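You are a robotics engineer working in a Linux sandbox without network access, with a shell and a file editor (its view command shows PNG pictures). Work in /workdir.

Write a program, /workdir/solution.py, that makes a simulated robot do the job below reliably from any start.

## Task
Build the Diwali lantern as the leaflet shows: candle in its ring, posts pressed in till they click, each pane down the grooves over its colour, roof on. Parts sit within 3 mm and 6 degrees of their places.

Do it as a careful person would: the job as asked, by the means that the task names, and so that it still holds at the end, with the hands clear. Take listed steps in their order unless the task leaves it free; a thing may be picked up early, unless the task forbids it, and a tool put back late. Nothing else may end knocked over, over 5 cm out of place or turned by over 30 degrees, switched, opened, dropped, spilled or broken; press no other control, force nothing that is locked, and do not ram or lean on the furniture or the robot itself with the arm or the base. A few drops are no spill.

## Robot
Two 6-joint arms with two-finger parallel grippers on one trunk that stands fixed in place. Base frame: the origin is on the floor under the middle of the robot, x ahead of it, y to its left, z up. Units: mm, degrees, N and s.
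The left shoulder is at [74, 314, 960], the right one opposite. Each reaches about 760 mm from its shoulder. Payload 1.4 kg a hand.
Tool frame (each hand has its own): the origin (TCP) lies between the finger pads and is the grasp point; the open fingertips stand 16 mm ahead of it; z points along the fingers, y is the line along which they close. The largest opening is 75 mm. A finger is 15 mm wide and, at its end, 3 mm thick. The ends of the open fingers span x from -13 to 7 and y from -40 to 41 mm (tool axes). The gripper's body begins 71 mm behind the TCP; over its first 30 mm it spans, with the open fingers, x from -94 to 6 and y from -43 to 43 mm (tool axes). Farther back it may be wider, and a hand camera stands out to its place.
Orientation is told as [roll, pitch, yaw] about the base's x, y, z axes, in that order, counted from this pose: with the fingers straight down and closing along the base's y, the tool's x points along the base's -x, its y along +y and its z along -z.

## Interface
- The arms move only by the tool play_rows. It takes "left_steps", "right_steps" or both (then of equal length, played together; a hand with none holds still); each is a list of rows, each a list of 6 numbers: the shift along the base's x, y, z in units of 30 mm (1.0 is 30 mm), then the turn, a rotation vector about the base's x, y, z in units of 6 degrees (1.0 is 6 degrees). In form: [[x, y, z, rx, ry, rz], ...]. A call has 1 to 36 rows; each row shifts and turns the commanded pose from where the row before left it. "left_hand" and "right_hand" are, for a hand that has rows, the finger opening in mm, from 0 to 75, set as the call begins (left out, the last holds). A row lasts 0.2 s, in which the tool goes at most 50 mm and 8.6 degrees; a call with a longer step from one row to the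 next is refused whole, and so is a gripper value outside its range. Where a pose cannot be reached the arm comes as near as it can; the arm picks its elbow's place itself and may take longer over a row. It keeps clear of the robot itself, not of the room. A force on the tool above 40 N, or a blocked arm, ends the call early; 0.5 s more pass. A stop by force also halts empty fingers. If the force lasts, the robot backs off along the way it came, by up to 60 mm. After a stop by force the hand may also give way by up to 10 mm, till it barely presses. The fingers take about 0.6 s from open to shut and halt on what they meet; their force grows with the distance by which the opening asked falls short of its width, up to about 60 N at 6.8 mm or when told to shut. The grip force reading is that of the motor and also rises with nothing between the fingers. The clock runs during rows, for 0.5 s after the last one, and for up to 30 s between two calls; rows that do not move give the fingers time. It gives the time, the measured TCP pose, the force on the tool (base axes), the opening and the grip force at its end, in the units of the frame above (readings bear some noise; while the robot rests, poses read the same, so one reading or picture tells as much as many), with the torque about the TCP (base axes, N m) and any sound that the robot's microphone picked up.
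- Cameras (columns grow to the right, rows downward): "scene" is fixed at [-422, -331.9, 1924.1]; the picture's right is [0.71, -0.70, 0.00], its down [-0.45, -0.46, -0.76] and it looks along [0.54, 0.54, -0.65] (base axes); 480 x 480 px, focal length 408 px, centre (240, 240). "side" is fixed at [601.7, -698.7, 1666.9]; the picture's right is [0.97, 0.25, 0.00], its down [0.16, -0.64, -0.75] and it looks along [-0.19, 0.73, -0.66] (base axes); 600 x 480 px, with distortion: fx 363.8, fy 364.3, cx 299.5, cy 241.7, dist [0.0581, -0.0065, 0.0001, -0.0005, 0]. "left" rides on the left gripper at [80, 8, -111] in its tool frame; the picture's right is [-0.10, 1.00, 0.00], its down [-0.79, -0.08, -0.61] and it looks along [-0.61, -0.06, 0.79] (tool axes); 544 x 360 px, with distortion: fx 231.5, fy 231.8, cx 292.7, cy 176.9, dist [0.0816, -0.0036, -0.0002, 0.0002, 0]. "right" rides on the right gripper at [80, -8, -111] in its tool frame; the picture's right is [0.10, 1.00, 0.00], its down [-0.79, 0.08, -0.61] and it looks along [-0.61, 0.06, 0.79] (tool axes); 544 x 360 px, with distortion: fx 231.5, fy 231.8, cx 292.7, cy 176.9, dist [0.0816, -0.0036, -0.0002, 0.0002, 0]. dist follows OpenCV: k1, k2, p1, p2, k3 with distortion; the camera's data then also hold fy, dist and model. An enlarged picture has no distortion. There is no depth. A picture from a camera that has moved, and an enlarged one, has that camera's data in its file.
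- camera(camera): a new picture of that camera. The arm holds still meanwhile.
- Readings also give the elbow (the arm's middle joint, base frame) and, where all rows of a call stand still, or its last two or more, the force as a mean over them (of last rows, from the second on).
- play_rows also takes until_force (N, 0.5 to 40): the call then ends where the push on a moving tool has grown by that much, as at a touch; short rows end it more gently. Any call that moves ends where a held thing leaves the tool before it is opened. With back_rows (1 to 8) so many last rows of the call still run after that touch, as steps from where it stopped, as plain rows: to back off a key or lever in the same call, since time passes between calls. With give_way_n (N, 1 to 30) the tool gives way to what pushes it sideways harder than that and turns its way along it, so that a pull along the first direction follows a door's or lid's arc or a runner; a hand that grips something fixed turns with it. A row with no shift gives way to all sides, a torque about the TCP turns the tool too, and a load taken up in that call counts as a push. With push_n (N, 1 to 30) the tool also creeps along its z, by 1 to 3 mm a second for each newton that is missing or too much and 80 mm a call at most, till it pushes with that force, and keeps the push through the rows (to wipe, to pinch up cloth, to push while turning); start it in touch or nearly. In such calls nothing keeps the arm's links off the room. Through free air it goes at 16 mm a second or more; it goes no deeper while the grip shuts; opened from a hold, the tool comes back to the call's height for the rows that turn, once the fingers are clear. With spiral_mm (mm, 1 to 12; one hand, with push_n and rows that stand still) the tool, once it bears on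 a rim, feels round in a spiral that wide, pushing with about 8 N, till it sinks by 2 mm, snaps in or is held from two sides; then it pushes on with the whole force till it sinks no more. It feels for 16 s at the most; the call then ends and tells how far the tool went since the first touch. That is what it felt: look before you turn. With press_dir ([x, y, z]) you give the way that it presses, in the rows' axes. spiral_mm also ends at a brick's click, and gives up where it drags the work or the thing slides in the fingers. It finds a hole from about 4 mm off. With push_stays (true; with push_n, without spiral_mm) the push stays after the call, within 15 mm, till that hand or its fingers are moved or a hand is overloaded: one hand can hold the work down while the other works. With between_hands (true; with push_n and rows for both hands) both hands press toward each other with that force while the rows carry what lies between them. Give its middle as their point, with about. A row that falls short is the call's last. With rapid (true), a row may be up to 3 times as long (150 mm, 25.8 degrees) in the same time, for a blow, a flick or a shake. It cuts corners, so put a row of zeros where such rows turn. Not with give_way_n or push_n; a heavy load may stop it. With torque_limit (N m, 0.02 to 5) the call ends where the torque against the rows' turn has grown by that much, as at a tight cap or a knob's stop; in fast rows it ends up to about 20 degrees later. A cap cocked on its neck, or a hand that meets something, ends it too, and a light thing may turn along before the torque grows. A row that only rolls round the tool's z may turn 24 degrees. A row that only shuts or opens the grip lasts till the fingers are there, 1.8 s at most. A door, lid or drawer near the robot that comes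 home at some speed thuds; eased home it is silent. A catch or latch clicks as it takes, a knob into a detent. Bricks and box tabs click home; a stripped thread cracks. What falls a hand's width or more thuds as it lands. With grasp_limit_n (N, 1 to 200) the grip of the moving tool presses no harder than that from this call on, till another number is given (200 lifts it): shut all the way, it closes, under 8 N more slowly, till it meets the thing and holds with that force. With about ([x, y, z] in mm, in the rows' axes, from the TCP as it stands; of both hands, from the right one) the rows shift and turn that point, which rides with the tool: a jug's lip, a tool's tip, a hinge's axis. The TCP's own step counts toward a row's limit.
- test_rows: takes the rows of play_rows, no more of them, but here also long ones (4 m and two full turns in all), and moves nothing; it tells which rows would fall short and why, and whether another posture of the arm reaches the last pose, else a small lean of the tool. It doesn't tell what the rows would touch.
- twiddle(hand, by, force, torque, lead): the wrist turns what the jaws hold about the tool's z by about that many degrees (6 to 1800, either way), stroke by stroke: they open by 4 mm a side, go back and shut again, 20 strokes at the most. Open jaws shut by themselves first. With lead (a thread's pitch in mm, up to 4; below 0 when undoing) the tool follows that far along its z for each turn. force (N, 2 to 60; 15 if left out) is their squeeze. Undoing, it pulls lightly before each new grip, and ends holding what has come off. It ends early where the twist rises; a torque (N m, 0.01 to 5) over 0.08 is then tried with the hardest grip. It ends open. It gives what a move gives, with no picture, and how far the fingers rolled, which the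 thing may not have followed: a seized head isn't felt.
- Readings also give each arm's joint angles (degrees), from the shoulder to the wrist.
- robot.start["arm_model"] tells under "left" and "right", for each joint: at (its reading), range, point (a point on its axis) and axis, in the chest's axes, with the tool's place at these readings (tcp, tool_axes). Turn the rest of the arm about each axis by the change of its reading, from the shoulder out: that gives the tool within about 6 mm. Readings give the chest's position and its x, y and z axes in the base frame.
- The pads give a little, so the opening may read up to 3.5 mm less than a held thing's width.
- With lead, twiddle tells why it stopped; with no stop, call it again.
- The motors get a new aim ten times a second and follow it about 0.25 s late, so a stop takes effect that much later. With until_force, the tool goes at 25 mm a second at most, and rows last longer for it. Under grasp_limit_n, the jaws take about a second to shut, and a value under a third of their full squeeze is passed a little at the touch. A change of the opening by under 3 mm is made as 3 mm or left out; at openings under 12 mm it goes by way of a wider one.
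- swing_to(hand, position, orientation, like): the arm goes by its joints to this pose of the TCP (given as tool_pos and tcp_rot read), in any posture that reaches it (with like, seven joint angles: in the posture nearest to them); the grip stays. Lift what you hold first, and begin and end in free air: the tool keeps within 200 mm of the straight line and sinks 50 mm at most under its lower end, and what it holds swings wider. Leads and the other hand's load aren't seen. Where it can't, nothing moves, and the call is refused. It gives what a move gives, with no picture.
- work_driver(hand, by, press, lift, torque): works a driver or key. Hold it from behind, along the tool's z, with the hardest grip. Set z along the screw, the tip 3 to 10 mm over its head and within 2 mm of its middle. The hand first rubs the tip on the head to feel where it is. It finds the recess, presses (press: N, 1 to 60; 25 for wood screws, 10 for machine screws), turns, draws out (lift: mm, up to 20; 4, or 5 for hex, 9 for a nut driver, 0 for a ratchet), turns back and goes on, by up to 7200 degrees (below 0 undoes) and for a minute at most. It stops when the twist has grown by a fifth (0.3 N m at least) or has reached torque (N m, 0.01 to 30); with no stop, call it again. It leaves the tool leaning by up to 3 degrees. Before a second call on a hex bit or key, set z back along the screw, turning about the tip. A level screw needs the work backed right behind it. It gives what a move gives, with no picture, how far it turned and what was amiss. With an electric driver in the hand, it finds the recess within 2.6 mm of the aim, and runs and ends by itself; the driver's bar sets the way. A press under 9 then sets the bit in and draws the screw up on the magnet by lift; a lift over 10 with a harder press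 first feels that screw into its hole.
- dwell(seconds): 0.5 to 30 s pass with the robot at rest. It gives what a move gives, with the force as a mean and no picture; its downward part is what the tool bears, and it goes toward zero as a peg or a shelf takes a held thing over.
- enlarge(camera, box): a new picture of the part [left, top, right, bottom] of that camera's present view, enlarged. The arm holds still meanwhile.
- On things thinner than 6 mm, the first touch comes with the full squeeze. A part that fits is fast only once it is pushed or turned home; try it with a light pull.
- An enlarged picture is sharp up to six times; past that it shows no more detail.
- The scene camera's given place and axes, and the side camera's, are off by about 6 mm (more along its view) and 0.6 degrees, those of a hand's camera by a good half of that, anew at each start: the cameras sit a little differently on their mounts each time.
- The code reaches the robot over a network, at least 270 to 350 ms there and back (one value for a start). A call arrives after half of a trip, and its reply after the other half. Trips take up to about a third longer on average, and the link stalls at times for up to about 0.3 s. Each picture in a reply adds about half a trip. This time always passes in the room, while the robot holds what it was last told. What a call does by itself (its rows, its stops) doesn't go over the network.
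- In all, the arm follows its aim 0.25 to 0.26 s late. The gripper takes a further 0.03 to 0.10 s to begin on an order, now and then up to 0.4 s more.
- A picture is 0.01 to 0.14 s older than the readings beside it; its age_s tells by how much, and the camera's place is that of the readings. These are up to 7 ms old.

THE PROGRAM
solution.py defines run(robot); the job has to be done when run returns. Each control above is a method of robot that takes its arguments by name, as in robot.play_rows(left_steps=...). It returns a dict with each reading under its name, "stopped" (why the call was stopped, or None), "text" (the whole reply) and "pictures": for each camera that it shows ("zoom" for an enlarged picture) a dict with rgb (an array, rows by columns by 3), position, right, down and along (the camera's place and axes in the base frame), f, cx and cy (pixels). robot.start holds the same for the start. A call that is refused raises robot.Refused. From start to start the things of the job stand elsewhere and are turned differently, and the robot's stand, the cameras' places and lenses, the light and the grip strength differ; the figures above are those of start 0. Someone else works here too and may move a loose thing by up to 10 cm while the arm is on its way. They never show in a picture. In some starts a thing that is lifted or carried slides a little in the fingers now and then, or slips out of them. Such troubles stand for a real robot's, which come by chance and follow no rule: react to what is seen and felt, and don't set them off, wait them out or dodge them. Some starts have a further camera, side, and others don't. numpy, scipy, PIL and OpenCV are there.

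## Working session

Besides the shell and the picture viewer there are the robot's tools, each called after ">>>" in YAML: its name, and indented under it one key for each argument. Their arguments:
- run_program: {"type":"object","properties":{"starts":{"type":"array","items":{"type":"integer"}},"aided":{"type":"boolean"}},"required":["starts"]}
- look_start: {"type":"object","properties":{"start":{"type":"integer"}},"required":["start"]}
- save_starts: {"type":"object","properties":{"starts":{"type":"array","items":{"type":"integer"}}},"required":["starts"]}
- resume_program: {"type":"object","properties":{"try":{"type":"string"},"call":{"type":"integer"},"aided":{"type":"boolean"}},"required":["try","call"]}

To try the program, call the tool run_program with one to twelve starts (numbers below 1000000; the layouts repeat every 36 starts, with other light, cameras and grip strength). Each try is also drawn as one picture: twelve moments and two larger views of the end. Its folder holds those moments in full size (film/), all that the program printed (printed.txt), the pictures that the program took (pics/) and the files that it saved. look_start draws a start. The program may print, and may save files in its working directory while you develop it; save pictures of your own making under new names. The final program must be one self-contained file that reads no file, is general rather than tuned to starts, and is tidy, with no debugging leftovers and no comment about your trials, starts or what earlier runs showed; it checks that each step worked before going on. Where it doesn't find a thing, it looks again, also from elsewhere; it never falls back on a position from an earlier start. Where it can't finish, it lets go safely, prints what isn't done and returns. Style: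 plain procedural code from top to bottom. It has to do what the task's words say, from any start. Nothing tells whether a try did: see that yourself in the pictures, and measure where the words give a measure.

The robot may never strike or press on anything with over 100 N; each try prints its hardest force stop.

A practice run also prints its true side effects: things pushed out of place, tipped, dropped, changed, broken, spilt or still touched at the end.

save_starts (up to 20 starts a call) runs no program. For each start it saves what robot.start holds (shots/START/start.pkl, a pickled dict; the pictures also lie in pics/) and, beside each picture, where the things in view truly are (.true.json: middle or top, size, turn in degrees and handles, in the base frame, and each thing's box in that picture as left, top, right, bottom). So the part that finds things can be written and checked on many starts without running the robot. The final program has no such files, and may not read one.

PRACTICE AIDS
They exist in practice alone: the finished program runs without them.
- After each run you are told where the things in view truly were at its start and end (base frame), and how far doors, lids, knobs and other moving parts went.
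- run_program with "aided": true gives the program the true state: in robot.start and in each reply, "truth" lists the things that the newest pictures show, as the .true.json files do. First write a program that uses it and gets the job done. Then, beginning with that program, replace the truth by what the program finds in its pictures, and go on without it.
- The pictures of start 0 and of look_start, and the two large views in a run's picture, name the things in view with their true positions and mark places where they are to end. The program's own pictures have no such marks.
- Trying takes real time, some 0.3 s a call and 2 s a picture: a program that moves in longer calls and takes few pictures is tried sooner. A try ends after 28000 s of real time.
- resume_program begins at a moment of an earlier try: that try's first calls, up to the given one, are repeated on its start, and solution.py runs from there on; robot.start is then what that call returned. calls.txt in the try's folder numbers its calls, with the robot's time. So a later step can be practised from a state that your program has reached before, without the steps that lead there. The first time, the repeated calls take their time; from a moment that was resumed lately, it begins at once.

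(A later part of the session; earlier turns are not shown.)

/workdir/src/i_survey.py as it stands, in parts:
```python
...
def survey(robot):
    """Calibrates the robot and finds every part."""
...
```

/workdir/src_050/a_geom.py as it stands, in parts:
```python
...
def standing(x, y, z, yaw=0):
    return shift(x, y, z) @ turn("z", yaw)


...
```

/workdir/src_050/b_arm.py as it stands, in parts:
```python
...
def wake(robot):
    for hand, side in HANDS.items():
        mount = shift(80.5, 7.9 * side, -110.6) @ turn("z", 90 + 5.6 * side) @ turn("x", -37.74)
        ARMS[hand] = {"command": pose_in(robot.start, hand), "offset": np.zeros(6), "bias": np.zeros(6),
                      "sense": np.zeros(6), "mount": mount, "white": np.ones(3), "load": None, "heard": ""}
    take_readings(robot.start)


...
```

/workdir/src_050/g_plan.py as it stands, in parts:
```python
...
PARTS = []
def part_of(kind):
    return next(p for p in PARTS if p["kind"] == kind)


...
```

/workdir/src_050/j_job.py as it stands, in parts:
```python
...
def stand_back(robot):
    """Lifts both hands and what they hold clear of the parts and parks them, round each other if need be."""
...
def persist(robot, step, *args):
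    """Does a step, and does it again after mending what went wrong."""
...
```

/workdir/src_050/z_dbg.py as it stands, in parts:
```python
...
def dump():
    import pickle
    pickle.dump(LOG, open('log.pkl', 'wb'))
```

```bash
cd /workdir && cat px4.py; echo ------; cat src/i_troubles.py; python show.py 050_start188 standing,retry,place,locate,plan 0 140 | cut -c1-220 | head -40
```

```text
_pick_up, _put_in, _take = pick_up, put_in, take
RNG = []
def fake(part):
    rng = RNG[0]; a, r = rng.uniform(0, 6.28), rng.uniform(30, 100)
    note_pose(part, shift(r * np.cos(a), r * np.sin(a), 0) @ part['pose'] @ turn('z', rng.uniform(-25, 25))); print('faked', part['kind'], round(r))
def put_in(robot, hand, part, seat):
    if not part.get('faked') and RNG[0].random() < FAKE_BASE.get(part['kind'], 0):
        part['faked'] = True; fake(part_of('base'))
        hand = holder(part)
    _put_in(robot, hand, part, seat)
def pick_up(robot, part, seat):
    if not part.get('moved') and RNG[0].random() < FAKE.get(part['kind'], 0):
        part['moved'] = True; fake(part)
    _pick_up(robot, part, seat)
    hand, rng = holder(part), RNG[0]
    if not part.get("dropped") and rng.random() < DROP.get(part["kind"], 0):
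        part["dropped"] = True
        T = tool(hand); s = rng.uniform(0, 0.8) * (rng.random() < .7); d = (part_of('base')['pose'] @ seat)[:2, 3] - T[:2, 3]
        move(robot, hand, [shift(*(d * s), -5) @ T])
        set_fingers(robot, hand, 75); print(part['kind'], 'let fall at', tool(hand)[:3, 3].round())
        raise Trouble('let fall')

def run(robot):
    wake(robot)
    RNG.append(np.random.default_rng(int(abs(robot.start['left_tool_pos'][0]) * 10)))
    try:
        survey(robot)
        persist(robot, centre_base)
        for kind in ("candle", "post", "pane", "roof"):
            for part in sorted((p for p in PARTS if p["kind"] == kind), key=lambda p: p["pose"][0, 3] - 0.3 * p["pose"][1, 3]):
                try:
                    persist(robot, fit_part, part)
                    if part.get('dropped'): print('RECOVERED', kind)
                except Trouble as t:
                    print('FAILED', kind, t.args[0]); dbg('failed')
                    for hand in HANDS:
                        if ARMS[hand]['load'] is not None: put_back(robot, hand)
                    return
            if kind == LAST: break
    finally:
        dump()
DROP = {'roof': 1}
LAST = 'roof'
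FAKE = {'roof': 0.5}
FAKE_BASE = {'candle': 0.5, 'post': 0.1, 'pane': 0.1, 'roof': 0.3}
------
# ---------------------------------------------------------------- parts that were moved or fell

MIDDLE = shift(0, 0, 54)
SHEET = np.array([(0, (0.618 * k + 0.5) % 1 - 0.5, (k + 0.5) / 55 - 0.5) for k in range(55)])
LYING = shift(0, 0, 19) @ turn("y", 90) @ inv(MIDDLE)

# Points, from its middle, on the coloured surface of a part, and how large it looks along each of its axes.
SURFACES = {"post": (SHEET * (0, 15, 116), (1, 1, 0.13)), "pane": (SHEET * (0, 56, 107), (1, 0.06, 0.03)),
            "roof": (np.vstack([ring(72, -52, 12), ring(72, -41, 18), ring(50, -30, 12), ring(26, -19, 6)]),
                     (0.3, 0.3, 1.5))}

# Turns about its middle that its colours leave open, and how far a fit of its edges has to search from each.
DOUBTS = {"post": ([turn("x", end) @ turn("z", roll) for end in (0, 180) for roll in (0, -20, 20)],
                   [10, 2, 7, 2, 8, 0]),
          "pane": ([np.eye(4)], [5, 3, 4, 3, 4, 6]),
          "roof": ([turn("z", angle) for angle in range(0, 60, 10)], [6, 6, 4, 6, 6, 0]),
          "candle": ([turn("x", angle) for angle in range(0, 360, 20)], [6, 12, 12, 8, 0, 0])}
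STANDS = {"post": [(0, 0, 0, 38)], "pane": [(0, y, 21, 10) for y in (-27, -9, 9, 27)]}


def locate(view, part, guess, spans):
    """Fits a part in any position, whichever way round it is, as (share of its edges seen, pose)."""
    model, fits = KINDS[part["kind"]]["model"], []
    for way in DOUBTS[part["kind"]][0]:
        T = guess @ MIDDLE @ way @ inv(MIDDLE)
        for ranges, step in ((spans, 2.0), ([3, 2, 2, 2, 4, 8], 1.1)):
            T, share, _ = fit([view], model, T, [8, 5, 5, 5, 6, 10], ranges, step, guess @ MIDDLE, occluders(part))
        fits.append((share, T))
    dbg("locate", part["kind"], view["id"], guess, max(fits, key=lambda result: result[0])[1], np.array([s for s, _ in fits]))  #DBG
    return max(fits, key=lambda result: result[0])


def without_known(view, part):
    """The view with the known parts blanked out, but for where the missing part's colour shows in front of them.

    Its map "evidence" is 1 where that colour shows, -1 where another does and 0 where nothing can be told."""
    base, maps, colour = part_of("base"), colour_maps(view), "red" if part["kind"] == "roof" else part["colour"]
    others, own, hue = [p for p in standing_parts(part) if p is not base], maps[colour or "brass"], colour or "yellow"
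    alike = [extent(p) for p in others if (p["colour"] or "yellow") == hue]
    marks = zip(base["marks"], around(mirrored([(40, 20, 0), (74, 20, 0)])))
    alike += [apply(base["pose"], corners) for shade, corners in marks if shade == hue]
    free = outside(view, alike, int(view["f"] / 70)) * np.maximum(outside(view, map(extent, others)), own > 0.3)
    own = cv2.morphologyEx(own, cv2.MORPH_CLOSE, np.ones((2 * int(view["f"] / 100) + 1,) * 2))
    maps = dict(maps, evidence=(2 * own - 1) * maps["open"])
    return dict(view, maps={name: image * free for name, image in maps.items()})


def coverage(views, kind, poses):
    """How much of its own colour, less other colours, a part would cover with its middle at these poses."""
    (points, faces), total = SURFACES[kind], 0
    points = points @ poses[:, :3, :3].transpose(0, 2, 1) + poses[:, None, :3, 3]
    for view in views:
        rays = (view["pose"][:3, 3] - poses[:, :3, 3]) / 300
        area = abs(np.einsum("ni,nij->nj", rays, poses[:, :3, :3])) @ faces / norm(rays, axis=1) ** 3
        total += area * sample(view["maps"]["evidence"], project(view, points)).mean(1)
    return total


def settle(views, kind, T, spread):
    """The pose round T, along and about its axes, with the best coverage."""
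    for k, steps in enumerate(np.random.default_rng(0).normal(size=(16, 400, 6)) * spread):
        steps *= 0.85 ** k
        T = T @ pose_of(steps[np.argsort(coverage(views, kind, T @ pose_of(steps)))[-10:]].mean(0))
    return T


def fallen_places(views, kind, board):
    """Scored poses, at any angle, in which the views together may show a part of this kind."""
    if kind == "candle":
        looks = [(colour, wanted, apply(LYING, points)) for colour, wanted, points in CANDLE_LOOKS]
        return [(score, T @ LYING) for score, T in scan(views, looks, board - 4, range(0, 360, 30), 3.0, 30, 3)]
    spots, places = np.mgrid[170:720:7, -640:640:7, board - 10:board + 130:7].T, []
    votes = sum(sample(view["maps"]["evidence"], project(view, spots)) for view in views)
    spots = np.random.default_rng(0).choice(spots.reshape(-1, 3)[np.argsort(votes.ravel())[-2000:]], 30000)
    poses = pose_of(np.c_[spots, Rotation.random(len(spots), random_state=0).as_rotvec(degrees=True)])
    scores = coverage(views, kind, poses)
    for _ in range(16):
        T = settle(views, kind, poses[scores.argmax()], [8, 8, 12, 12, 12, 20])
        scores[norm(spots - spots[scores.argmax()], axis=1) < 28] = -9
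        places.append((coverage(views, kind, T[None])[0], T @ inv(MIDDLE)))
    return places


def likeliest(places, part):
    """The best few of these scored poses that keep apart from each other and from the known parts of this kind."""
    chosen, taken = [], [p["pose"] for p in standing_parts() if p["kind"] == part["kind"]]
    for score, T in sorted(places, key=lambda place: -place[0]):
        apart = all(norm(difference(P @ MIDDLE, T @ MIDDLE)[:3]) > 15 for P in taken + chosen)
        if score > 0.1 and len(chosen) < 3 and apart:
            dbg("place", part["kind"], score, T @ MIDDLE)  #DBG
            chosen.append(T)
    return chosen


def inspect_fallen(robot, part, views):
    """Checks a fallen part from the places of the wide views that show it best, and measures it."""
    name, middle = part["kind"], part["pose"] @ MIDDLE

    def shown(view):
        if name in SURFACES:
            return coverage([view], name, middle[None])[0]
        free = sample(view["maps"]["open"], project(view, extent(part))).mean()
        return free / norm(view["pose"][:3, 3] - middle[:3, 3])

    for wide in sorted(views, key=shown, reverse=True)[:2]:
        travel(robot, wide["arm"], wide["pose"] @ inv(ARMS[wide["arm"]]["mount"]))
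        view = look(robot, wide["arm"], extent(part), 22)
        T = settle([without_known(view, part)], name, middle, [4, 4, 5, 4, 4, 4]) if name in SURFACES else middle
        eye = apply(inv(T), view["pose"][:3, 3])
        T = T @ turn("z", np.degrees(np.arctan2(eye[1], eye[0])) * (name == "post"))
        share, T = locate(view, part, T @ inv(MIDDLE), DOUBTS[name][1])
        if share > 0.54:
            part["pose"] = T
            return True
    return False


def turned_as_before(views, T, last):
    """The base's pose, turned by sixths so that its colours lie as they are known to, and else as it last lay."""
    T, marks = T @ turn("z", 60 * round(wrap(yaw_of(last) - yaw_of(T)) / 60)), np.array(part_of("base")["marks"])
    return max((T @ turn("z", angle) for angle in (0, 60, -60)), key=lambda B: (marks == marks_on(views, B)).sum())


def find_again(robot, part):
    """Looks for the base where it was, or for a part in the seats it may have dropped into; then ever farther round."""
    name, last, base, tried = part["kind"], part["pose"], part_of("base"), []
    board = base["pose"][2, 3] - 14
    free = sorted((hand for hand in HANDS if ARMS[hand]["load"] is None), key=lambda hand: -HANDS[hand] * last[1, 3])
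    for T in [last] if part is base else [base["pose"] @ seat for seat in seats_for(part)]:
        part["pose"] = T
        if norm(difference(last, T)[:2]) < 45 and inspect(robot, free[0], part):
            part["state"] = "standing" if part is base else "dropped in"
            return
    for reach, count in ((100, 3), (160, 3), (240, 4), (320, 5)):
        part["pose"], views = None, []
        offsets = np.linspace(-reach, reach, 9)
        spots = np.array([(last[0, 3] + x, last[1, 3] + y, board) for x in offsets for y in offsets])
        for hand in free:
            views += look_around(robot, hand, spots, count + (hand == free[0]), tried)
        tried += views
        views = views if part is base else [without_known(view, part) for view in views]
        dbg("state", [dict(p) for p in PARTS], dict(part), [(v["id"], v["pose"], v["white"]) for v in views])  #DBG
        options = [("standing", T) for T in likeliest(places_for(views, name, board, [part["colour"]]), part)]
        options += [("fallen", T) for T in likeliest([] if part is base else fallen_places(views, name, board), part)]
        for state, T in options:
            note_pose(part, turned_as_before(views, T, last) if part is base else T)
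            hand, least = max(free, key=lambda hand: HANDS[hand] * T[1, 3]), 0.45 if part is base else 0.58
            if inspect_fallen(robot, part, views) if state == "fallen" else inspect(robot, hand, part, least):
                part["state"] = "fallen" if lean_of(part["pose"]) > 5 and part is not base else "standing"
                return
    note_pose(part, last)
    raise Trouble("the %s was not found again" % name)


def cross_grip(height, tilt, spin, depth):
    """The tool's pose, in a part's frame, whose fingertips reach so deep past its axis at this height."""
    return shift(0, 0, height) @ pointing(spin, tilt) @ shift(1, 0, depth - 16)


def grips_from_above(part):
    """The grips, in its own frame, that take a fallen part.

    The roof is taken by its knob, the others near an end, and a pane also by its faces."""
    name, T, angles = part["kind"], part["pose"], range(-180, 180, 15)
    spin = 0 if name == "pane" else np.degrees(np.arctan2(T[2, 1], T[2, 0]))
    heights, depths = [10] if name == "candle" else (12, 24, 36, 72, 84, 96), (10, 5) if name == "pane" else [10]
    if name == "roof":
        grips = [grip_on(name, tilt, angle) for tilt, angle in itertools.product((15, 30, 45), angles)]
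    else:
        grips = [cross_grip(height, tilt, spin + side, depth)
                 for height, tilt, side, depth in itertools.product(heights, angles, (0, 180), depths)]
    if name == "pane":
        grips += [shift(0, y, z) @ turn("x", angle) @ cross_grip(0, 0, side, 10)
                  for y, z, angle, side in itertools.product((-15, 15), (14, 93), angles, (-90, 90))]
    points = KINDS[name]["model"]["samples"][:, :3]
    return [grip for grip in grips if (T @ grip)[2, 2] < -0.72 and apply(inv(grip), points)[:, 2].min() > -52]


def plan_lift(part):
    """The hand and grip that leave the fingers most room round a fallen part, and the opening to come with.

    After a miss, the next best ones get a chance too."""
    stands = [placed_at(p["home"], STANDS[p["kind"]]) for p in PARTS if p["kind"] in STANDS]
    floor = min(extent(part)[:, 2].min(), part_of("base")["pose"][2, 3] - 14)
    chance = np.random.default_rng(part["misses"])
    columns, plans = np.vstack([columns_of(standing_parts(part)), (0, 0, floor - 6, 2000)] + stands), []
    for hand, grip in itertools.product(HANDS, grips_from_above(part)):
        T, opening = part["pose"] @ grip, max(width_in(part, grip) + 15, 26)
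        tips = placed_at(T, [(x, y * (opening / 2 + 2), 14, 2) for x in (-5, 2) for y in (-1, 1)])
        room = min(slack(hand, T @ shift(0, 0, -back), columns, opening) for back in (0, 45))
        aside = min(clearance(tips + (0, 0, 4, 0), columns), 3 * (tips[:, 2].min() - floor + 3))
        if room > -12:
            merit = min(room, 10) + min(aside, 5) - 12 * T[2, 2]
            plans.append((merit + 4 * part["misses"] * chance.random(), hand, grip, opening))
    if not plans:
        raise Trouble("no hand can reach the fallen " + part["kind"])
    dbg("plan", "fallen", *max(plans, key=lambda plan: plan[0]), part["pose"])  #DBG
    return max(plans, key=lambda plan: plan[0])[1:]


def reach_in(robot, hand, T):
    """Goes forward along the fingers to a pose, and makes good what it misses by. Says whether it got there."""
    for stop, allowed in ((T @ shift(0, 0, -35), 25), (T, 22)):
        if move(robot, hand, [stop], 10) or norm(difference(tool(hand), stop)[:3]) > allowed:
            return False
    dbg("meet", difference(T, tool(hand)))  #DBG
    return not move(robot, hand, [shift(*0.7 * difference(tool(hand), T)[:3]) @ T], 10)


def take_fallen(robot, part):
    """Picks a fallen part up as it lies, after a second look; only a pane, which may show edge-on, can do without."""
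    hand, grip, opening = plan_lift(part)
    T, part["misses"] = part["pose"] @ grip, part["misses"] + 1
    checked(travel(robot, hand, T @ shift(0, 0, -45), opening))
    steady_at(robot, hand, T @ shift(0, 0, -45))
    share, pose = locate(look(robot, hand, extent(part), 20), part, part["pose"], [7, 7, 7, 3, 3, 0])
    if share > 0.5:
        T, part["pose"] = shift(*difference(part["pose"] @ MIDDLE, pose @ MIDDLE)[:3]) @ T, pose
    elif part["kind"] != "pane":
        raise Trouble("the fallen %s is not where it seemed to be" % part["kind"], part)
    if not (reach_in(robot, hand, T) and grasp(robot, hand, part, part["pose"])):
        set_fingers(robot, hand, opening)
        move(robot, hand, [tool(hand) @ shift(0, 0, -45)], 12)
        raise Trouble("the fingers missed the fallen " + part["kind"], part)
    part["lay"], part["misses"] = tool(hand)[:3, 3], 0
    checked(move(robot, hand, [shift(0, 0, 45) @ T], 12))
    checked(move(robot, hand, [raised(hand, T, safe_height() + 70)]))


def lengthwise(part, grip):
    """Whether this grip comes along the part's length, and holds it as it has to be held to be put in."""
    return abs(grip[2, 2]) > 0.65 and width_in(part, grip) > 10


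def check_loose(robot, hand, part):
    """Measures how a part that had fallen sits in the fingers. Either end of a pane may count as its top."""
    part["pose"] = tool(hand) @ inv(part["grip"])
    share, pose = locate(look(robot, hand, extent(part), 20), part, part["pose"], [4, 4, 6, 4, 8, 0])
    grip = inv(pose) @ tool(hand) if share > 0.5 else part["grip"]
    flip = part["kind"] == "pane" and (grip[2, 2] > 0 if lengthwise(part, grip) else grip[2, 3] > 54)
    part["grip"] = shift(0, 0, 107) @ turn("x", 180) @ grip if flip else grip


def plan_hand_over(giver, part, goals):
    """The part's pose in the air, and the grip with which the other hand takes it: upright, or else by its free end."""
    name, taker, columns, grips, plans = part["kind"], OTHER[giver], columns_of(standing_parts()), [], []
    spins = range(0, 360, KINDS[name]["repeat"])
    if part["grip"][2, 3] < 54:
        for tilt in range(15, 50, 5):
            room = max(room_at(taker, name, goal, grip_on(name, tilt), columns) for goal in goals)
            grips += [(room, grip_on(name, tilt, spin)) for spin in spins]
        grips += [(-10, cross_grip(87, tilt, spin, 10)) for tilt in (90, 70, -90, -110)
                  for spin in spins if name == "pane"]
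    else:
        grips = [(15, cross_grip(20, tilt, spin, 10)) for tilt in (90, 110, -90, -70) for spin in spins]
    holding = placed_at(part["grip"], hand_balls(75))
    grips = [(min(room, gap_between(holding, placed_at(grip, hand_balls(75))) - 15), grip) for room, grip in grips]
    grips = sorted(grips, key=lambda option: -option[0])[:10]
    for spin in Rotation.random(1500, random_state=0).as_rotvec(degrees=True):
        pose = pose_of(np.r_[400, 0, 1070, spin]) @ inv(MIDDLE)
        if margin(giver, pose @ part["grip"]) > 3:
            given = min(slack(giver, pose @ part["grip"] @ shift(0, 0, -back), columns) for back in (0, 50))
            for room, grip in [option for option in grips if margin(taker, pose @ option[1]) > 3]:
                taken = min(slack(taker, pose @ grip @ shift(0, 0, -back), columns) for back in (0, 60))
                plans.append((min(given, taken, 40) / 3 + min(room, given, taken), pose, grip))
    if not plans:
        raise Trouble("the hands cannot pass the " + name)
    dbg("plan", "pass", len(plans), *max(plans, key=lambda plan: plan[0]), part["grip"])  #DBG
    return max(plans, key=lambda plan: plan[0])[1:]


def hand_over(robot, giver, part, goals):
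    """Passes a part that cannot be put in as it is held to the other hand."""
    taker = OTHER[giver]
    pose, grip = plan_hand_over(giver, part, goals)
    travel(robot, taker, parking(taker))
    checked(swing(robot, giver, pose @ part["grip"]))
    part["pose"] = tool(giver) @ inv(part["grip"])
    swing(robot, taker, part["pose"] @ grip @ shift(0, 0, -60))
    share, pose = locate(look(robot, taker, extent(part), 25), part, part["pose"], [10, 10, 10, 4, 4, 0])
    as_planned = share > 0.45 and pose[:3, 2] @ part["pose"][:3, 2] > 0
    part["grip"] = inv(pose) @ tool(giver) if share > 0.45 else part["grip"]
    passed = as_planned and reach_in(robot, taker, pose @ grip) and grasp(robot, taker, part, pose)
    leaver, keeper = (giver, taker) if passed else (taker, giver)
    set_fingers(robot, leaver, 75)
    ARMS[leaver]["load"] = None
    move(robot, leaver, [tool(leaver) @ shift(0, 0, -50 * as_planned)], 12)
    swing(robot, leaver, parking(leaver))
    checked(swing(robot, keeper, shift(340, 130 * HANDS[keeper], 1020) @ pointing(-30 * HANDS[keeper], 25)))
    if not passed:
        raise Trouble("the other hand did not get hold of the " + part["kind"])


def set_upright(robot, part, goals):
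    """Passes a part that had fallen from hand to hand till one holds it so that it can be put in."""
    for _ in range(4):
        hand, columns = holder(part), columns_of(standing_parts())
        check_loose(robot, hand, part)
        grip = part["grip"]
        room = max(room_at(hand, part["kind"], goal, grip, columns) for goal in goals)
        if part["kind"] == "roof" or lengthwise(part, grip) and grip[2, 2] < 0 and room > -15:
            part["state"] = "standing"
            return
        hand_over(robot, hand, part, goals)
    raise Trouble("the %s could not be set upright" % part["kind"])


56 plan base (25.0, 'left', 5, np.float64(-52.88225001476869)) P(486.2 84.2 768.2 y26.0 l0.0) P(428.3 -0.5 768.2 y34.1 l0.0)
58 standing base 26 P(486.2 84.2 768.2 y26.0 l0.0) P(486.0 83.0 768.8 y25.8 l0.2) 0.91
70 standing base 27 P(430.6 1.8 768.2 y34.5 l0.0) P(430.7 2.2 770.8 y34.0 l0.2) 0.90
71 plan candle 14.96 left 20 0
73 standing candle 28 P(473.0 332.0 754.2 y0.0 l0.0) P(474.5 327.8 754.5 y0.1 l0.0) 0.03
73 retry the candle is not where it was
80 standing base 29 P(430.7 2.2 770.8 y34.0 l0.0) P(433.6 5.7 769.7 y34.3 l0.2) 0.96
96 place candle 0.49 P(566.0 278.0 770.7 y-90.0 l90.0)
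96 place candle 0.25 P(536.0 161.0 770.7 y120.0 l90.0)
96 place candle 0.24 P(590.0 161.0 770.7 y150.0 l90.0)
96 place candle 0.65 P(536.0 287.0 809.7 y0.0 l0.0)
96 place candle 0.18 P(536.0 -331.0 809.7 y0.0 l0.0)
96 place candle 0.11 P(599.0 -316.0 809.7 y0.0 l0.0)
98 locate candle 37 P(566.0 332.0 770.7 y-90.0 l90.0) P(516.0 302.1 769.7 y162.7 l96.5) [0.1 0.  0.1 0.1 0.2 0.1 0.1 0.2 0.3 0.3 0.2 0.2 0.2 0.2 0.2 0.3 0.2 0.2]
100 locate candle 38 P(566.0 332.0 770.7 y-90.0 l90.0) P(569.8 223.1 779.9 y-95.4 l92.5) [0.1 0.1 0.1 0.1 0.2 0.2 0.2 0.2 0.2 0.6 0.3 0.2 0.3 0.5 0.5 0.3 0.2 0.1]
100 plan fallen 15.50 left P(-6.1 0.0 10.6 y179.8 l105.0) 53 P(569.8 223.1 779.9 y-95.4 l92.5)
102 locate candle 39 P(569.8 223.1 779.9 y-95.4 l92.5) P(507.2 273.1 783.4 y-148.3 l94.6) [0.1 0.  0.1 0.  0.3 0.1 0.1 0.  0.  0.  0.  0.  0.  0.  0.  0.  0.1 0. ]
108 retry the fingers missed the fallen candle
115 standing base 40 P(433.6 5.7 769.7 y34.3 l0.0) P(433.2 5.4 769.4 y34.3 l0.1) 0.96
131 place candle 0.60 P(536.0 278.0 770.4 y-120.0 l90.0)
131 place candle 0.58 P(686.0 167.0 770.4 y150.0 l90.0)
131 place candle 0.26 P(425.0 167.0 770.4 y60.0 l90.0)
131 place candle 0.70 P(521.0 284.0 809.4 y0.0 l0.0)
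131 place candle 0.16 P(548.0 -340.0 809.4 y0.0 l0.0)
131 place candle 0.11 P(416.0 137.0 809.4 y0.0 l0.0)
133 locate candle 48 P(563.0 324.8 770.4 y-120.0 l90.0) P(487.3 284.7 790.2 y167.8 l103.4) [0.1 0.1 0.2 0.2 0.2 0.1 0.2 0.3 0.3 0.2 0.2 0.3 0.6 0.3 0.2 0.2 0.1 0.1]
133 plan fallen 10.50 left P(-4.7 0.2 6.1 y-2.9 l60.0) 53 P(487.3 284.7 790.2 y167.8 l103.4)
135 locate candle 49 P(487.3 284.7 790.2 y167.8 l103.4) P(492.5 287.5 787.6 y165.1 l105.2) [0.3 0.2 0.1 0.1 0.2 0.1 0.2 0.2 0.1 0.2 0.2 0.1 0.2 0.2 0.3 0.2 0.2 0.2]
139 retry the fingers missed the fallen candle
```

```bash
cd /workdir && cat src/i_survey.py; cat src/z_dbg.py; cat mk.sh; sed -n 60,100p runs/050_start188/calls.txt | cut -c1-160
```

```text
# ---------------------------------------------------------------- survey

# Where (x, y, heading, tilt) the left hand looks over the table in front of the robot; the right one mirrors it.
LOOKOUTS = [(330, 200, -25, 15), (290, 130, -15, 0), (370, 200, -35, 10), (300, 260, -50, 5), (400, 100, -30, 20)]


def sight_base(robot, hand, B):
    """Looks at the base from five very different postures. Returns the sightings."""
    b, poses, sightings = B[:3, 3], [], []
    for step, distance in itertools.product((17.5, 26, 9), range(345, 600, 45)):
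        tried = [viewpoint(hand, b, bearing(hand, b) + k * step, tilt, distance, roll)
                 for k, tilt, roll in itertools.product(range(-2, 3), (5, 20, 35), (-12, 12))]
        poses += [T for T in tried if slack(hand, T, columns_of([])) > 8 and T[2, 3] > b[2] + 180]
        if len(poses) > 16:
            break
    if len(poses) < 5:
        return []
    Q = np.array([inverse(hand, T) for T in poses])
    chosen = [norm(Q - Q.mean(0), axis=1).argmax()]
    while len(chosen) < 5:
        chosen.append(np.min([norm(Q - Q[k], axis=1) for k in chosen], 0).argmax())
    for k in sorted(chosen, key=lambda k: Q[k, 5]):
        move(robot, hand, [poses[k]])
        view = look(robot, hand, b + ring(115, 0, 8))
        T = find_base(view, [b[2]])
        if T is not None:
            T, _, spread = fit([view], BASE, T, [15, 15, 15, 4, 4, 4])
            sightings.append((hand, view["q"], inv(view["pose"]) @ T, spread))
            b = T[:3, 3]
    return sightings


def get_bearings(robot):
    """Calibrates the cameras on the fingers and the arms on the base. Returns the base's pose, or None."""
    B, sightings = None, []
    for hand in HANDS:
        travel(robot, hand, parking(hand))
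    for hand, side in HANDS.items():
        mounted, seen = False, []
        for x, y, heading, tilt in LOOKOUTS:
            move(robot, hand, [shift(x, y * side, 1005) @ pointing(heading * side, tilt)])
            fingers = apply(tool(hand), [(0, 50, 20), (0, -50, 20), (0, 0, -15)])
            mounted = mounted or fit_mount(look(robot, hand, fingers), hand)
            view = look(robot, hand)
            view["white"] = ARMS[hand]["white"] = white_of(view)
            B = find_base(view, range(700, 850, 35)) if B is None else B
            if mounted and B is not None:
                seen = sight_base(robot, hand, B)
                B = B if len(seen) > 2 else None
            if len(seen) > 2:
                break
        travel(robot, hand, parking(hand))
        if len(seen) < 3:
            return None
        sightings += seen
    return calibrate(sightings)


def look_around(robot, hand, spots, count, tried):
    """Wide pictures from the poses that together show these spots best, away from the views tried."""
    columns, eyes, poses, shown = columns_of(standing_parts()), [], [], []
    z = max(spots[0, 2] + 270, columns[:, 2].max() + 70)
    places, alone = itertools.product(range(240, 600, 60), range(0, 560, 70)), ARMS[OTHER[hand]]["load"] is None
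    for (x, y), heading, tilt in itertools.product(places, range(-90, 91, 30), (0, 12, 24)):
        T = shift(x, y * HANDS[hand], z) @ pointing(heading, tilt)
        if slack(hand, T, columns) > 10 and (alone or arms_apart(hand, T, tool(OTHER[hand])) > 90):
            camera = T @ ARMS[hand]["mount"]
            c = apply(inv(camera), [spots, spots + (0, 0, 125)])
            inside = (abs(c[..., 0]) < 0.9 * c[..., 2]) & (abs(c[..., 1] + 0.35 * c[..., 2]) < 0.38 * c[..., 2])
            shown.append(inside.all(0) / norm(c[0], axis=1))
            eyes.append(camera[:3, 3])
            poses.append(T)
    need, fresh, chosen = np.ones(len(spots)), np.ones(len(poses)), []
    for view in tried:
        fresh[norm(eyes - view["pose"][:3, 3], axis=1) < 50] *= 0.3
    for _ in range(count):
        k = (fresh * (shown @ need)).argmax()
        need[shown[k] > 0] *= 0.35
        fresh[norm(eyes - eyes[k], axis=1) < 70] *= 0.3
        chosen.append(poses[k])
    views = []
    for T in sorted(chosen, key=lambda T: yaw_of(T @ DOWN) * HANDS[hand]):
        travel(robot, hand, T)
        views.append(look(robot, hand))
        if part_of("base")["pose"] is not None:
            register(views[-1], part_of("base")["pose"])
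    travel(robot, hand, parking(hand))
    return views


def places_for(views, kind, board, colours=HUES):
    """Scored places where the views may show a part of this kind standing."""
    if kind == "pane":
        return [place for colour in colours
                for place in scan(views, pane_looks(colour), board, range(0, 180, 30), 4.0, 25, 5)]
    if kind == "post":
        return scan(views, POST_LOOKS, board + 14, (30,), 3.0, 20, 12)
    if kind == "candle":
        return scan(views, CANDLE_LOOKS, board, (0,), 3.0, 30, 3)
    if kind == "roof":
        return scan(views, ROOF_LOOKS, board, range(0, 60, 10), 5.0, 60, 3)
    return [place for looks in (BASE_LOOKS, FRAME_LOOKS)
            for place in scan(views, looks, board + 14, range(0, 60, 10), 5.0, 60, 3)]


def inspect(robot, hand, part, least=0.45):
    """Checks in a picture from near by that a part is at its rough pose, and measures it."""
    columns, middle = columns_of(standing_parts()), extent(part).mean(0)
    poses = [viewpoint(hand, middle, bearing(hand, middle) + d, tilt, distance)
             for d, tilt, distance in itertools.product((0, -30, 30, -60, 60), (10, 0, 20, 35), (270, 320, 380))]
    travel(robot, hand, max(poses, key=lambda T: min(slack(hand, T, columns), T[2, 3] - columns[:, 2].max() - 40, 8)))
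    return check_standing(robot, hand, part, 16, 8, least)


def add_part(kind, pose, colour=None):
    PARTS.append({"kind": kind, "pose": pose, "home": pose, "seat": None, "colour": colour, "misses": 0,
                  "state": "standing"})
    return PARTS[-1]


def survey(robot):
    """Calibrates the robot and finds every part."""
    B = get_bearings(robot)
    for _ in range(2):
        B = get_bearings(robot) if B is None else B
    if B is None:
        raise Trouble("the base was not found")
    base, board, views, found = add_part("base", B), B[2, 3] - 14, [], {}
    base["seat"] = np.eye(4)
    for _ in range(3):
        fresh = []
        for hand, side in HANDS.items():
            spots = np.array([(x, y * side, board) for x in range(240, 661, 30) for y in range(30, 511, 30)])
            dbg("tag", "survey")  #DBG
            fresh += look_around(robot, hand, spots, 6, views)
            dbg("tag", "x")  #DBG
        views += fresh
        for kind in {"post", "pane", "candle", "roof"} - set(found):
            places = places_for(fresh, kind, board)
            if kind in FIXTURES:
                places = lay_pattern(places, RACK, 5) if kind == "post" else lay_row(fresh, places)
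            dbg("found", kind, places)  #DBG
            if places:
                found[kind] = places[0][1]
        if len(found) == 4:
            break
    else:
        raise Trouble("not found: " + ", ".join({"post", "pane", "candle", "roof"} - set(found)))
    base["marks"] = marks_on(views, B)
    add_part("candle", found["candle"])
    for spot in RACK:
        add_part("post", found["post"] @ standing(*spot, 30))
    for spot in ROW:
        T = found["pane"] @ shift(*spot)
        add_part("pane", T, colour_at(views, apply(T, PANE_FACE)))
    add_part("roof", found["roof"])
    dbg("survey", [(p["kind"], p["pose"], p["colour"]) for p in PARTS], base["marks"])  #DBG




LOG = []
def dbg(kind, *a):
    if kind == 'play':
        h, r = a; LOG.append(dict(kind=kind, h=h, cmd=ARMS[h]['command'].copy(), tool=tool(h), r={k: v for k, v in r.items() if k not in ('pictures','truth')}))
    elif kind == 'look':
        h, v = a; v['id'] = sum(l['kind'] == 'look' for l in LOG)
        LOG.append(dict(kind=kind, h=h, width=ARMS[h]['width'], mount=ARMS[h]['mount'].copy(), **{k: np.copy(v[k]) for k in ('pose', 'f', 'q', 'centre', 'id')}))
    else:
        LOG.append(dict(kind=kind, a=a))


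def dump():
    import pickle
    pickle.dump(LOG, open('log.pkl', 'wb'))
#!/bin/bash
cd /workdir; cat src/[a-j]_*.py $1 src/z_dbg.py > solution.py; python -c "import solution" && wc -l solution.py
60 104.8 s play_rows
61 107.0 s play_rows
62 108.5 s play_rows
63 110.0 s play_rows
64 111.4 s play_rows
65 114.5 s play_rows
66 117.9 s play_rows
67 119.2 s play_rows
68 121.2 s play_rows
69 122.6 s play_rows
70 122.9 s enlarge
71 128.2 s play_rows
72 132.2 s play_rows
73 132.5 s enlarge
74 134.5 s play_rows
75 136.3 s play_rows
76 138.8 s play_rows
77 141.3 s play_rows
78 142.3 s play_rows
79 146.0 s play_rows
80 146.3 s enlarge
81 150.2 s play_rows
82 150.5 s enlarge
83 152.1 s play_rows
84 152.4 s enlarge
85 154.1 s play_rows
86 154.4 s enlarge
87 156.4 s play_rows
88 156.8 s enlarge
89 159.2 s play_rows
90 164.3 s play_rows
91 164.6 s enlarge
92 167.8 s play_rows
93 168.1 s enlarge
94 170.4 s play_rows
95 170.7 s enlarge
96 174.8 s play_rows
97 178.8 s play_rows
98 179.1 s enlarge
99 183.6 s play_rows
100 184.0 s enlarge
```

```bash
cd /workdir && cat > px5.py <<'EOF'
def run(robot):
    wake(robot)
    try:
        survey(robot)
        c = part_of('candle'); print('candle seen at', c['pose'][:3, 3].round())
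        c['pose'] = standing(473, 332, c['pose'][2, 3], 0)
        persist(robot, fit_part, c)
        print('candle done')
        for part in sorted((p for p in PARTS if p["kind"] == 'post'), key=lambda p: p["pose"][0, 3] - 0.3 * p["pose"][1, 3])[:2]:
            persist(robot, fit_part, part)
    except Trouble as t:
        print('FAILED', t.args[0])
    finally:
        dump()
    stand_back(robot)
EOF
./mk.sh px5.py
```

```text
1969 solution.py
```

>>> resume_program:
  try: "050_start188"
  call: 80

```text
start 188: the program ran to its end; ended at 467 s after 173 calls; force stops 0; side effects: none; picture: runs/052_start188/film.png
truly, at the start (base frame, mm): lantern base middle [491.0, 90.0, 764.0], turned -94.0 degrees; battery candle middle [476.0, 338.0, 784.0], turned -105.0 degrees; pink lantern pane middle [394.0, -147.0, 807.0], turned -90.0 degrees; yellow lantern pane middle [494.0, -147.0, 807.0], turned -90.0 degrees; green lantern pane middle [544.0, -147.0, 807.0], turned -90.0 degrees; pink lantern pane middle [594.0, -147.0, 807.0], turned -90.0 degrees; yellow lantern pane middle [644.0, -147.0, 807.0], turned -90.0 degrees; green lantern pane middle [444.0, -147.0, 807.0], turned -90.0 degrees; lantern roof middle [434.0, -329.0, 790.0], turned 70.0 degrees; lantern post middle [449.0, 188.0, 818.0], turned -90.0 degrees; lantern post middle [519.0, 188.0, 818.0], turned -90.0 degrees; lantern post middle [589.0, 188.0, 818.0], turned -90.0 degrees; lantern post middle [449.0, 248.0, 818.0], turned -90.0 degrees; lantern post middle [519.0, 248.0, 818.0], turned -90.0 degrees; lantern post middle [589.0, 248.0, 818.0], turned -90.0 degrees; cream parts board middle [519.0, 18.0, 759.0], turned -90.0 degrees
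truly, at the end (base frame, mm): lantern base middle [438.0, 11.0, 764.0], turned -85.0 degrees; battery candle middle [439.0, 11.0, 798.0], turned -72.0 degrees; pink lantern pane middle [394.0, -148.0, 807.0], turned -90.0 degrees; yellow lantern pane middle [494.0, -148.0, 807.0], turned -90.0 degrees; green lantern pane middle [544.0, -148.0, 807.0], turned -90.0 degrees; pink lantern pane middle [594.0, -148.0, 807.0], turned -90.0 degrees; yellow lantern pane middle [644.0, -148.0, 807.0], turned -90.0 degrees; green lantern pane middle [444.0, -148.0, 807.0], turned -90.0 degrees; lantern roof middle [434.0, -330.0, 790.0], turned 70.0 degrees; lantern post middle [508.0, 17.0, 818.0], turned -85.0 degrees; lantern post middle [519.0, 187.0, 818.0], turned -90.0 degrees; lantern post middle [589.0, 187.0, 818.0], turned -90.0 degrees; lantern post middle [478.0, -46.0, 818.0], turned -85.0 degrees; lantern post middle [519.0, 247.0, 818.0], turned -90.0 degrees; lantern post middle [589.0, 247.0, 818.0], turned -90.0 degrees; teacloth middle [545.0, 533.0, 768.0], its own corners [[512.0, 518.0, 745.0], [581.0, 462.0, 746.0], [625.0, 602.0, 746.0], [455.0, 585.0, 746.0]], 29% lying open
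candle seen at [536. 287. 752.]
Trying again: the candle is not where it was
candle done
```

```bash
cd /workdir && python show.py 052_start188 standing,retry,place,locate,plan,held,entry,seated,fused 50 140 | cut -c1-220 | head -50
```

```text
56 plan candle 14.96 left 20 0
58 standing candle 26 P(473.0 332.0 752.1 y0.0 l0.0) P(473.0 329.8 752.2 y-0.1 l0.0) 0.01
58 retry the candle is not where it was
65 standing base 27 P(433.0 7.2 766.1 y34.3 l0.0) P(432.3 7.9 766.6 y34.2 l0.3) 0.96
81 place candle 0.61 P(536.0 287.0 806.6 y0.0 l0.0)
81 place candle 0.22 P(533.0 -328.0 806.6 y0.0 l0.0)
81 place candle 0.10 P(566.0 -325.0 806.6 y0.0 l0.0)
81 place candle 0.49 P(569.0 278.0 767.6 y-90.0 l90.0)
81 place candle 0.25 P(533.0 161.0 767.6 y120.0 l90.0)
81 place candle 0.24 P(467.0 161.0 767.6 y120.0 l90.0)
83 standing candle 35 P(536.0 287.0 752.6 y0.0 l0.0) P(531.8 288.0 751.0 y-0.3 l1.0) 0.90
83 plan candle 13.55 left 50 285
85 standing candle 36 P(531.8 288.0 751.0 y-0.3 l1.0) P(530.6 285.0 751.7 y0.5 l0.5) 0.85
90 held candle 37 P(528.5 286.7 894.1 y0.8 l0.7) P(528.4 287.1 894.3 y0.9 l1.4) 0.77
93 held candle 38 P(428.7 8.1 839.9 y34.2 l1.2) P(428.1 9.2 839.8 y34.0 l0.5) 0.63
96 held candle 39 P(429.3 10.0 778.5 y34.3 l1.2) P(429.6 9.3 778.7 y34.1 l2.0) 0.69
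96 fused candle [ 0.2  3.8 10.6  2.   0.7 -0.7] [0.2 0.2 0.1 0.5 0.3 0.9]
99 held candle 41 P(428.7 8.9 781.5 y34.7 l1.0) P(428.7 8.8 781.5 y34.4 l0.8) 0.69
99 fused candle [-0.9  3.6 13.4  0.9  0.2 -0.4] [0.2 0.2 0.1 0.4 0.3 0.9]
102 held candle 43 P(429.2 8.3 781.2 y34.8 l0.8) P(428.9 8.2 781.2 y34.6 l1.0) 0.67
102 fused candle [-0.9  3.  13.1  0.9  0.5 -0.2] [0.2 0.2 0.1 0.4 0.3 0.9]
105 held candle 45 P(430.2 6.0 783.5 y35.0 l0.3) P(430.6 5.9 783.7 y35.2 l0.5) 0.64
105 fused candle [-1.1  0.5 15.2 -0.1  0.1  0.3] [0.2 0.2 0.1 0.4 0.3 0.9]
106 entry candle 7.24 [ 0.6 -0.3  6.2 -0.5 -0.5  0.2]
107 play left t344 [425.4   9.9 792. ] F [-0.9 -0.3  1.7] w 36.9 stopped in row 3 (left hand): it sank and bears again, or is held from two sides; the commanded pose is now the measured one []
112 seated candle 47 P(432.8 6.4 769.4 y35.1 l0.3) P(433.3 8.4 765.0 y34.5 l0.2) 0.77 1 [ 0.9 -0.3  0.9  0.1 -0.2  0.2]
112 plan post 8.47 left 25 300
116 standing post 48 P(440.8 241.0 766.1 y30.4 l0.0) P(443.5 245.5 765.6 y29.6 l0.7) 0.80
121 held post 49 P(439.4 244.1 908.8 y29.2 l0.6) P(440.2 243.6 908.1 y29.1 l0.2) 0.76
124 held post 50 P(468.3 -53.9 847.5 y34.8 l0.5) P(468.3 -53.5 847.6 y35.0 l0.4) 0.79
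127 held post 51 P(470.2 -50.0 789.6 y34.8 l0.4) P(469.9 -50.0 789.7 y34.6 l0.3) 0.73
127 fused post [-1.5  3.  20.5  0.8  0.7  0.4] [0.1 0.2 0.2 0.2 0.2 0.5]
130 held post 53 P(471.6 -51.6 791.0 y34.1 l0.5) P(471.7 -51.6 790.9 y34.2 l0.4) 0.71
130 fused post [-1.4  0.5 22.2  0.4  0.1 -0. ] [0.1 0.2 0.2 0.2 0.2 0.5]
133 held post 55 P(472.7 -50.4 787.6 y34.2 l0.7) P(472.6 -50.4 787.6 y34.2 l0.7) 0.70
133 fused post [ 0.4  1.3 18.4  0.1  0.1 -0.1] [0.1 0.1 0.2 0.2 0.2 0.5]
136 held post 57 P(473.8 -51.2 789.7 y34.2 l0.9) P(473.9 -51.2 789.7 y34.2 l0.9) 0.74
136 fused post [ 0.9 -0.2 20.8 -0.2  0.1  0.1] [0.1 0.2 0.2 0.2 0.2 0.5]
137 entry post 2.78 [-0.3  0.7  4.8 -0.2  0.1  0. ]
140 play left t404 [466.7 -50.7 846.1] F [-2.5  1.2 19.4] w 19.2 None ['heard: snap']
```

```bash
cd /workdir && rm -rf src_052 && cp -r src src_052 && python final.py && cp final_out.py solution.py && wc -l solution.py && grep -n -i "dbg\|dump\|pickle\|truth\|open(" solution.py; ls runs | sed 's/.*start//' | sort -n | uniq | tr '\n' ' '
```

```text
unused run
undefined set()
1906 lines; {100: 187, 110: 85, 120: 0, 130: 0, 140: 0}
1905 solution.py
0 1 2 3 4 5 6 7 8 9 10 11 12 13 14 15 16 17 18 19 20 21 22 23 24 25 26 27 28 29 30 31 32 39 40 42 43 44 46 47 49 51 55 61 62 63 65 67 69 70 71 72 109 110 111 112 113 114 115 116 117 118 119 120 121 122 124 125 126 128 129 130 131 132 136 138 140 144 159 163 169 170 175 177 178 181 182 183 184 185 186 187 188 189 195 205 210 
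```

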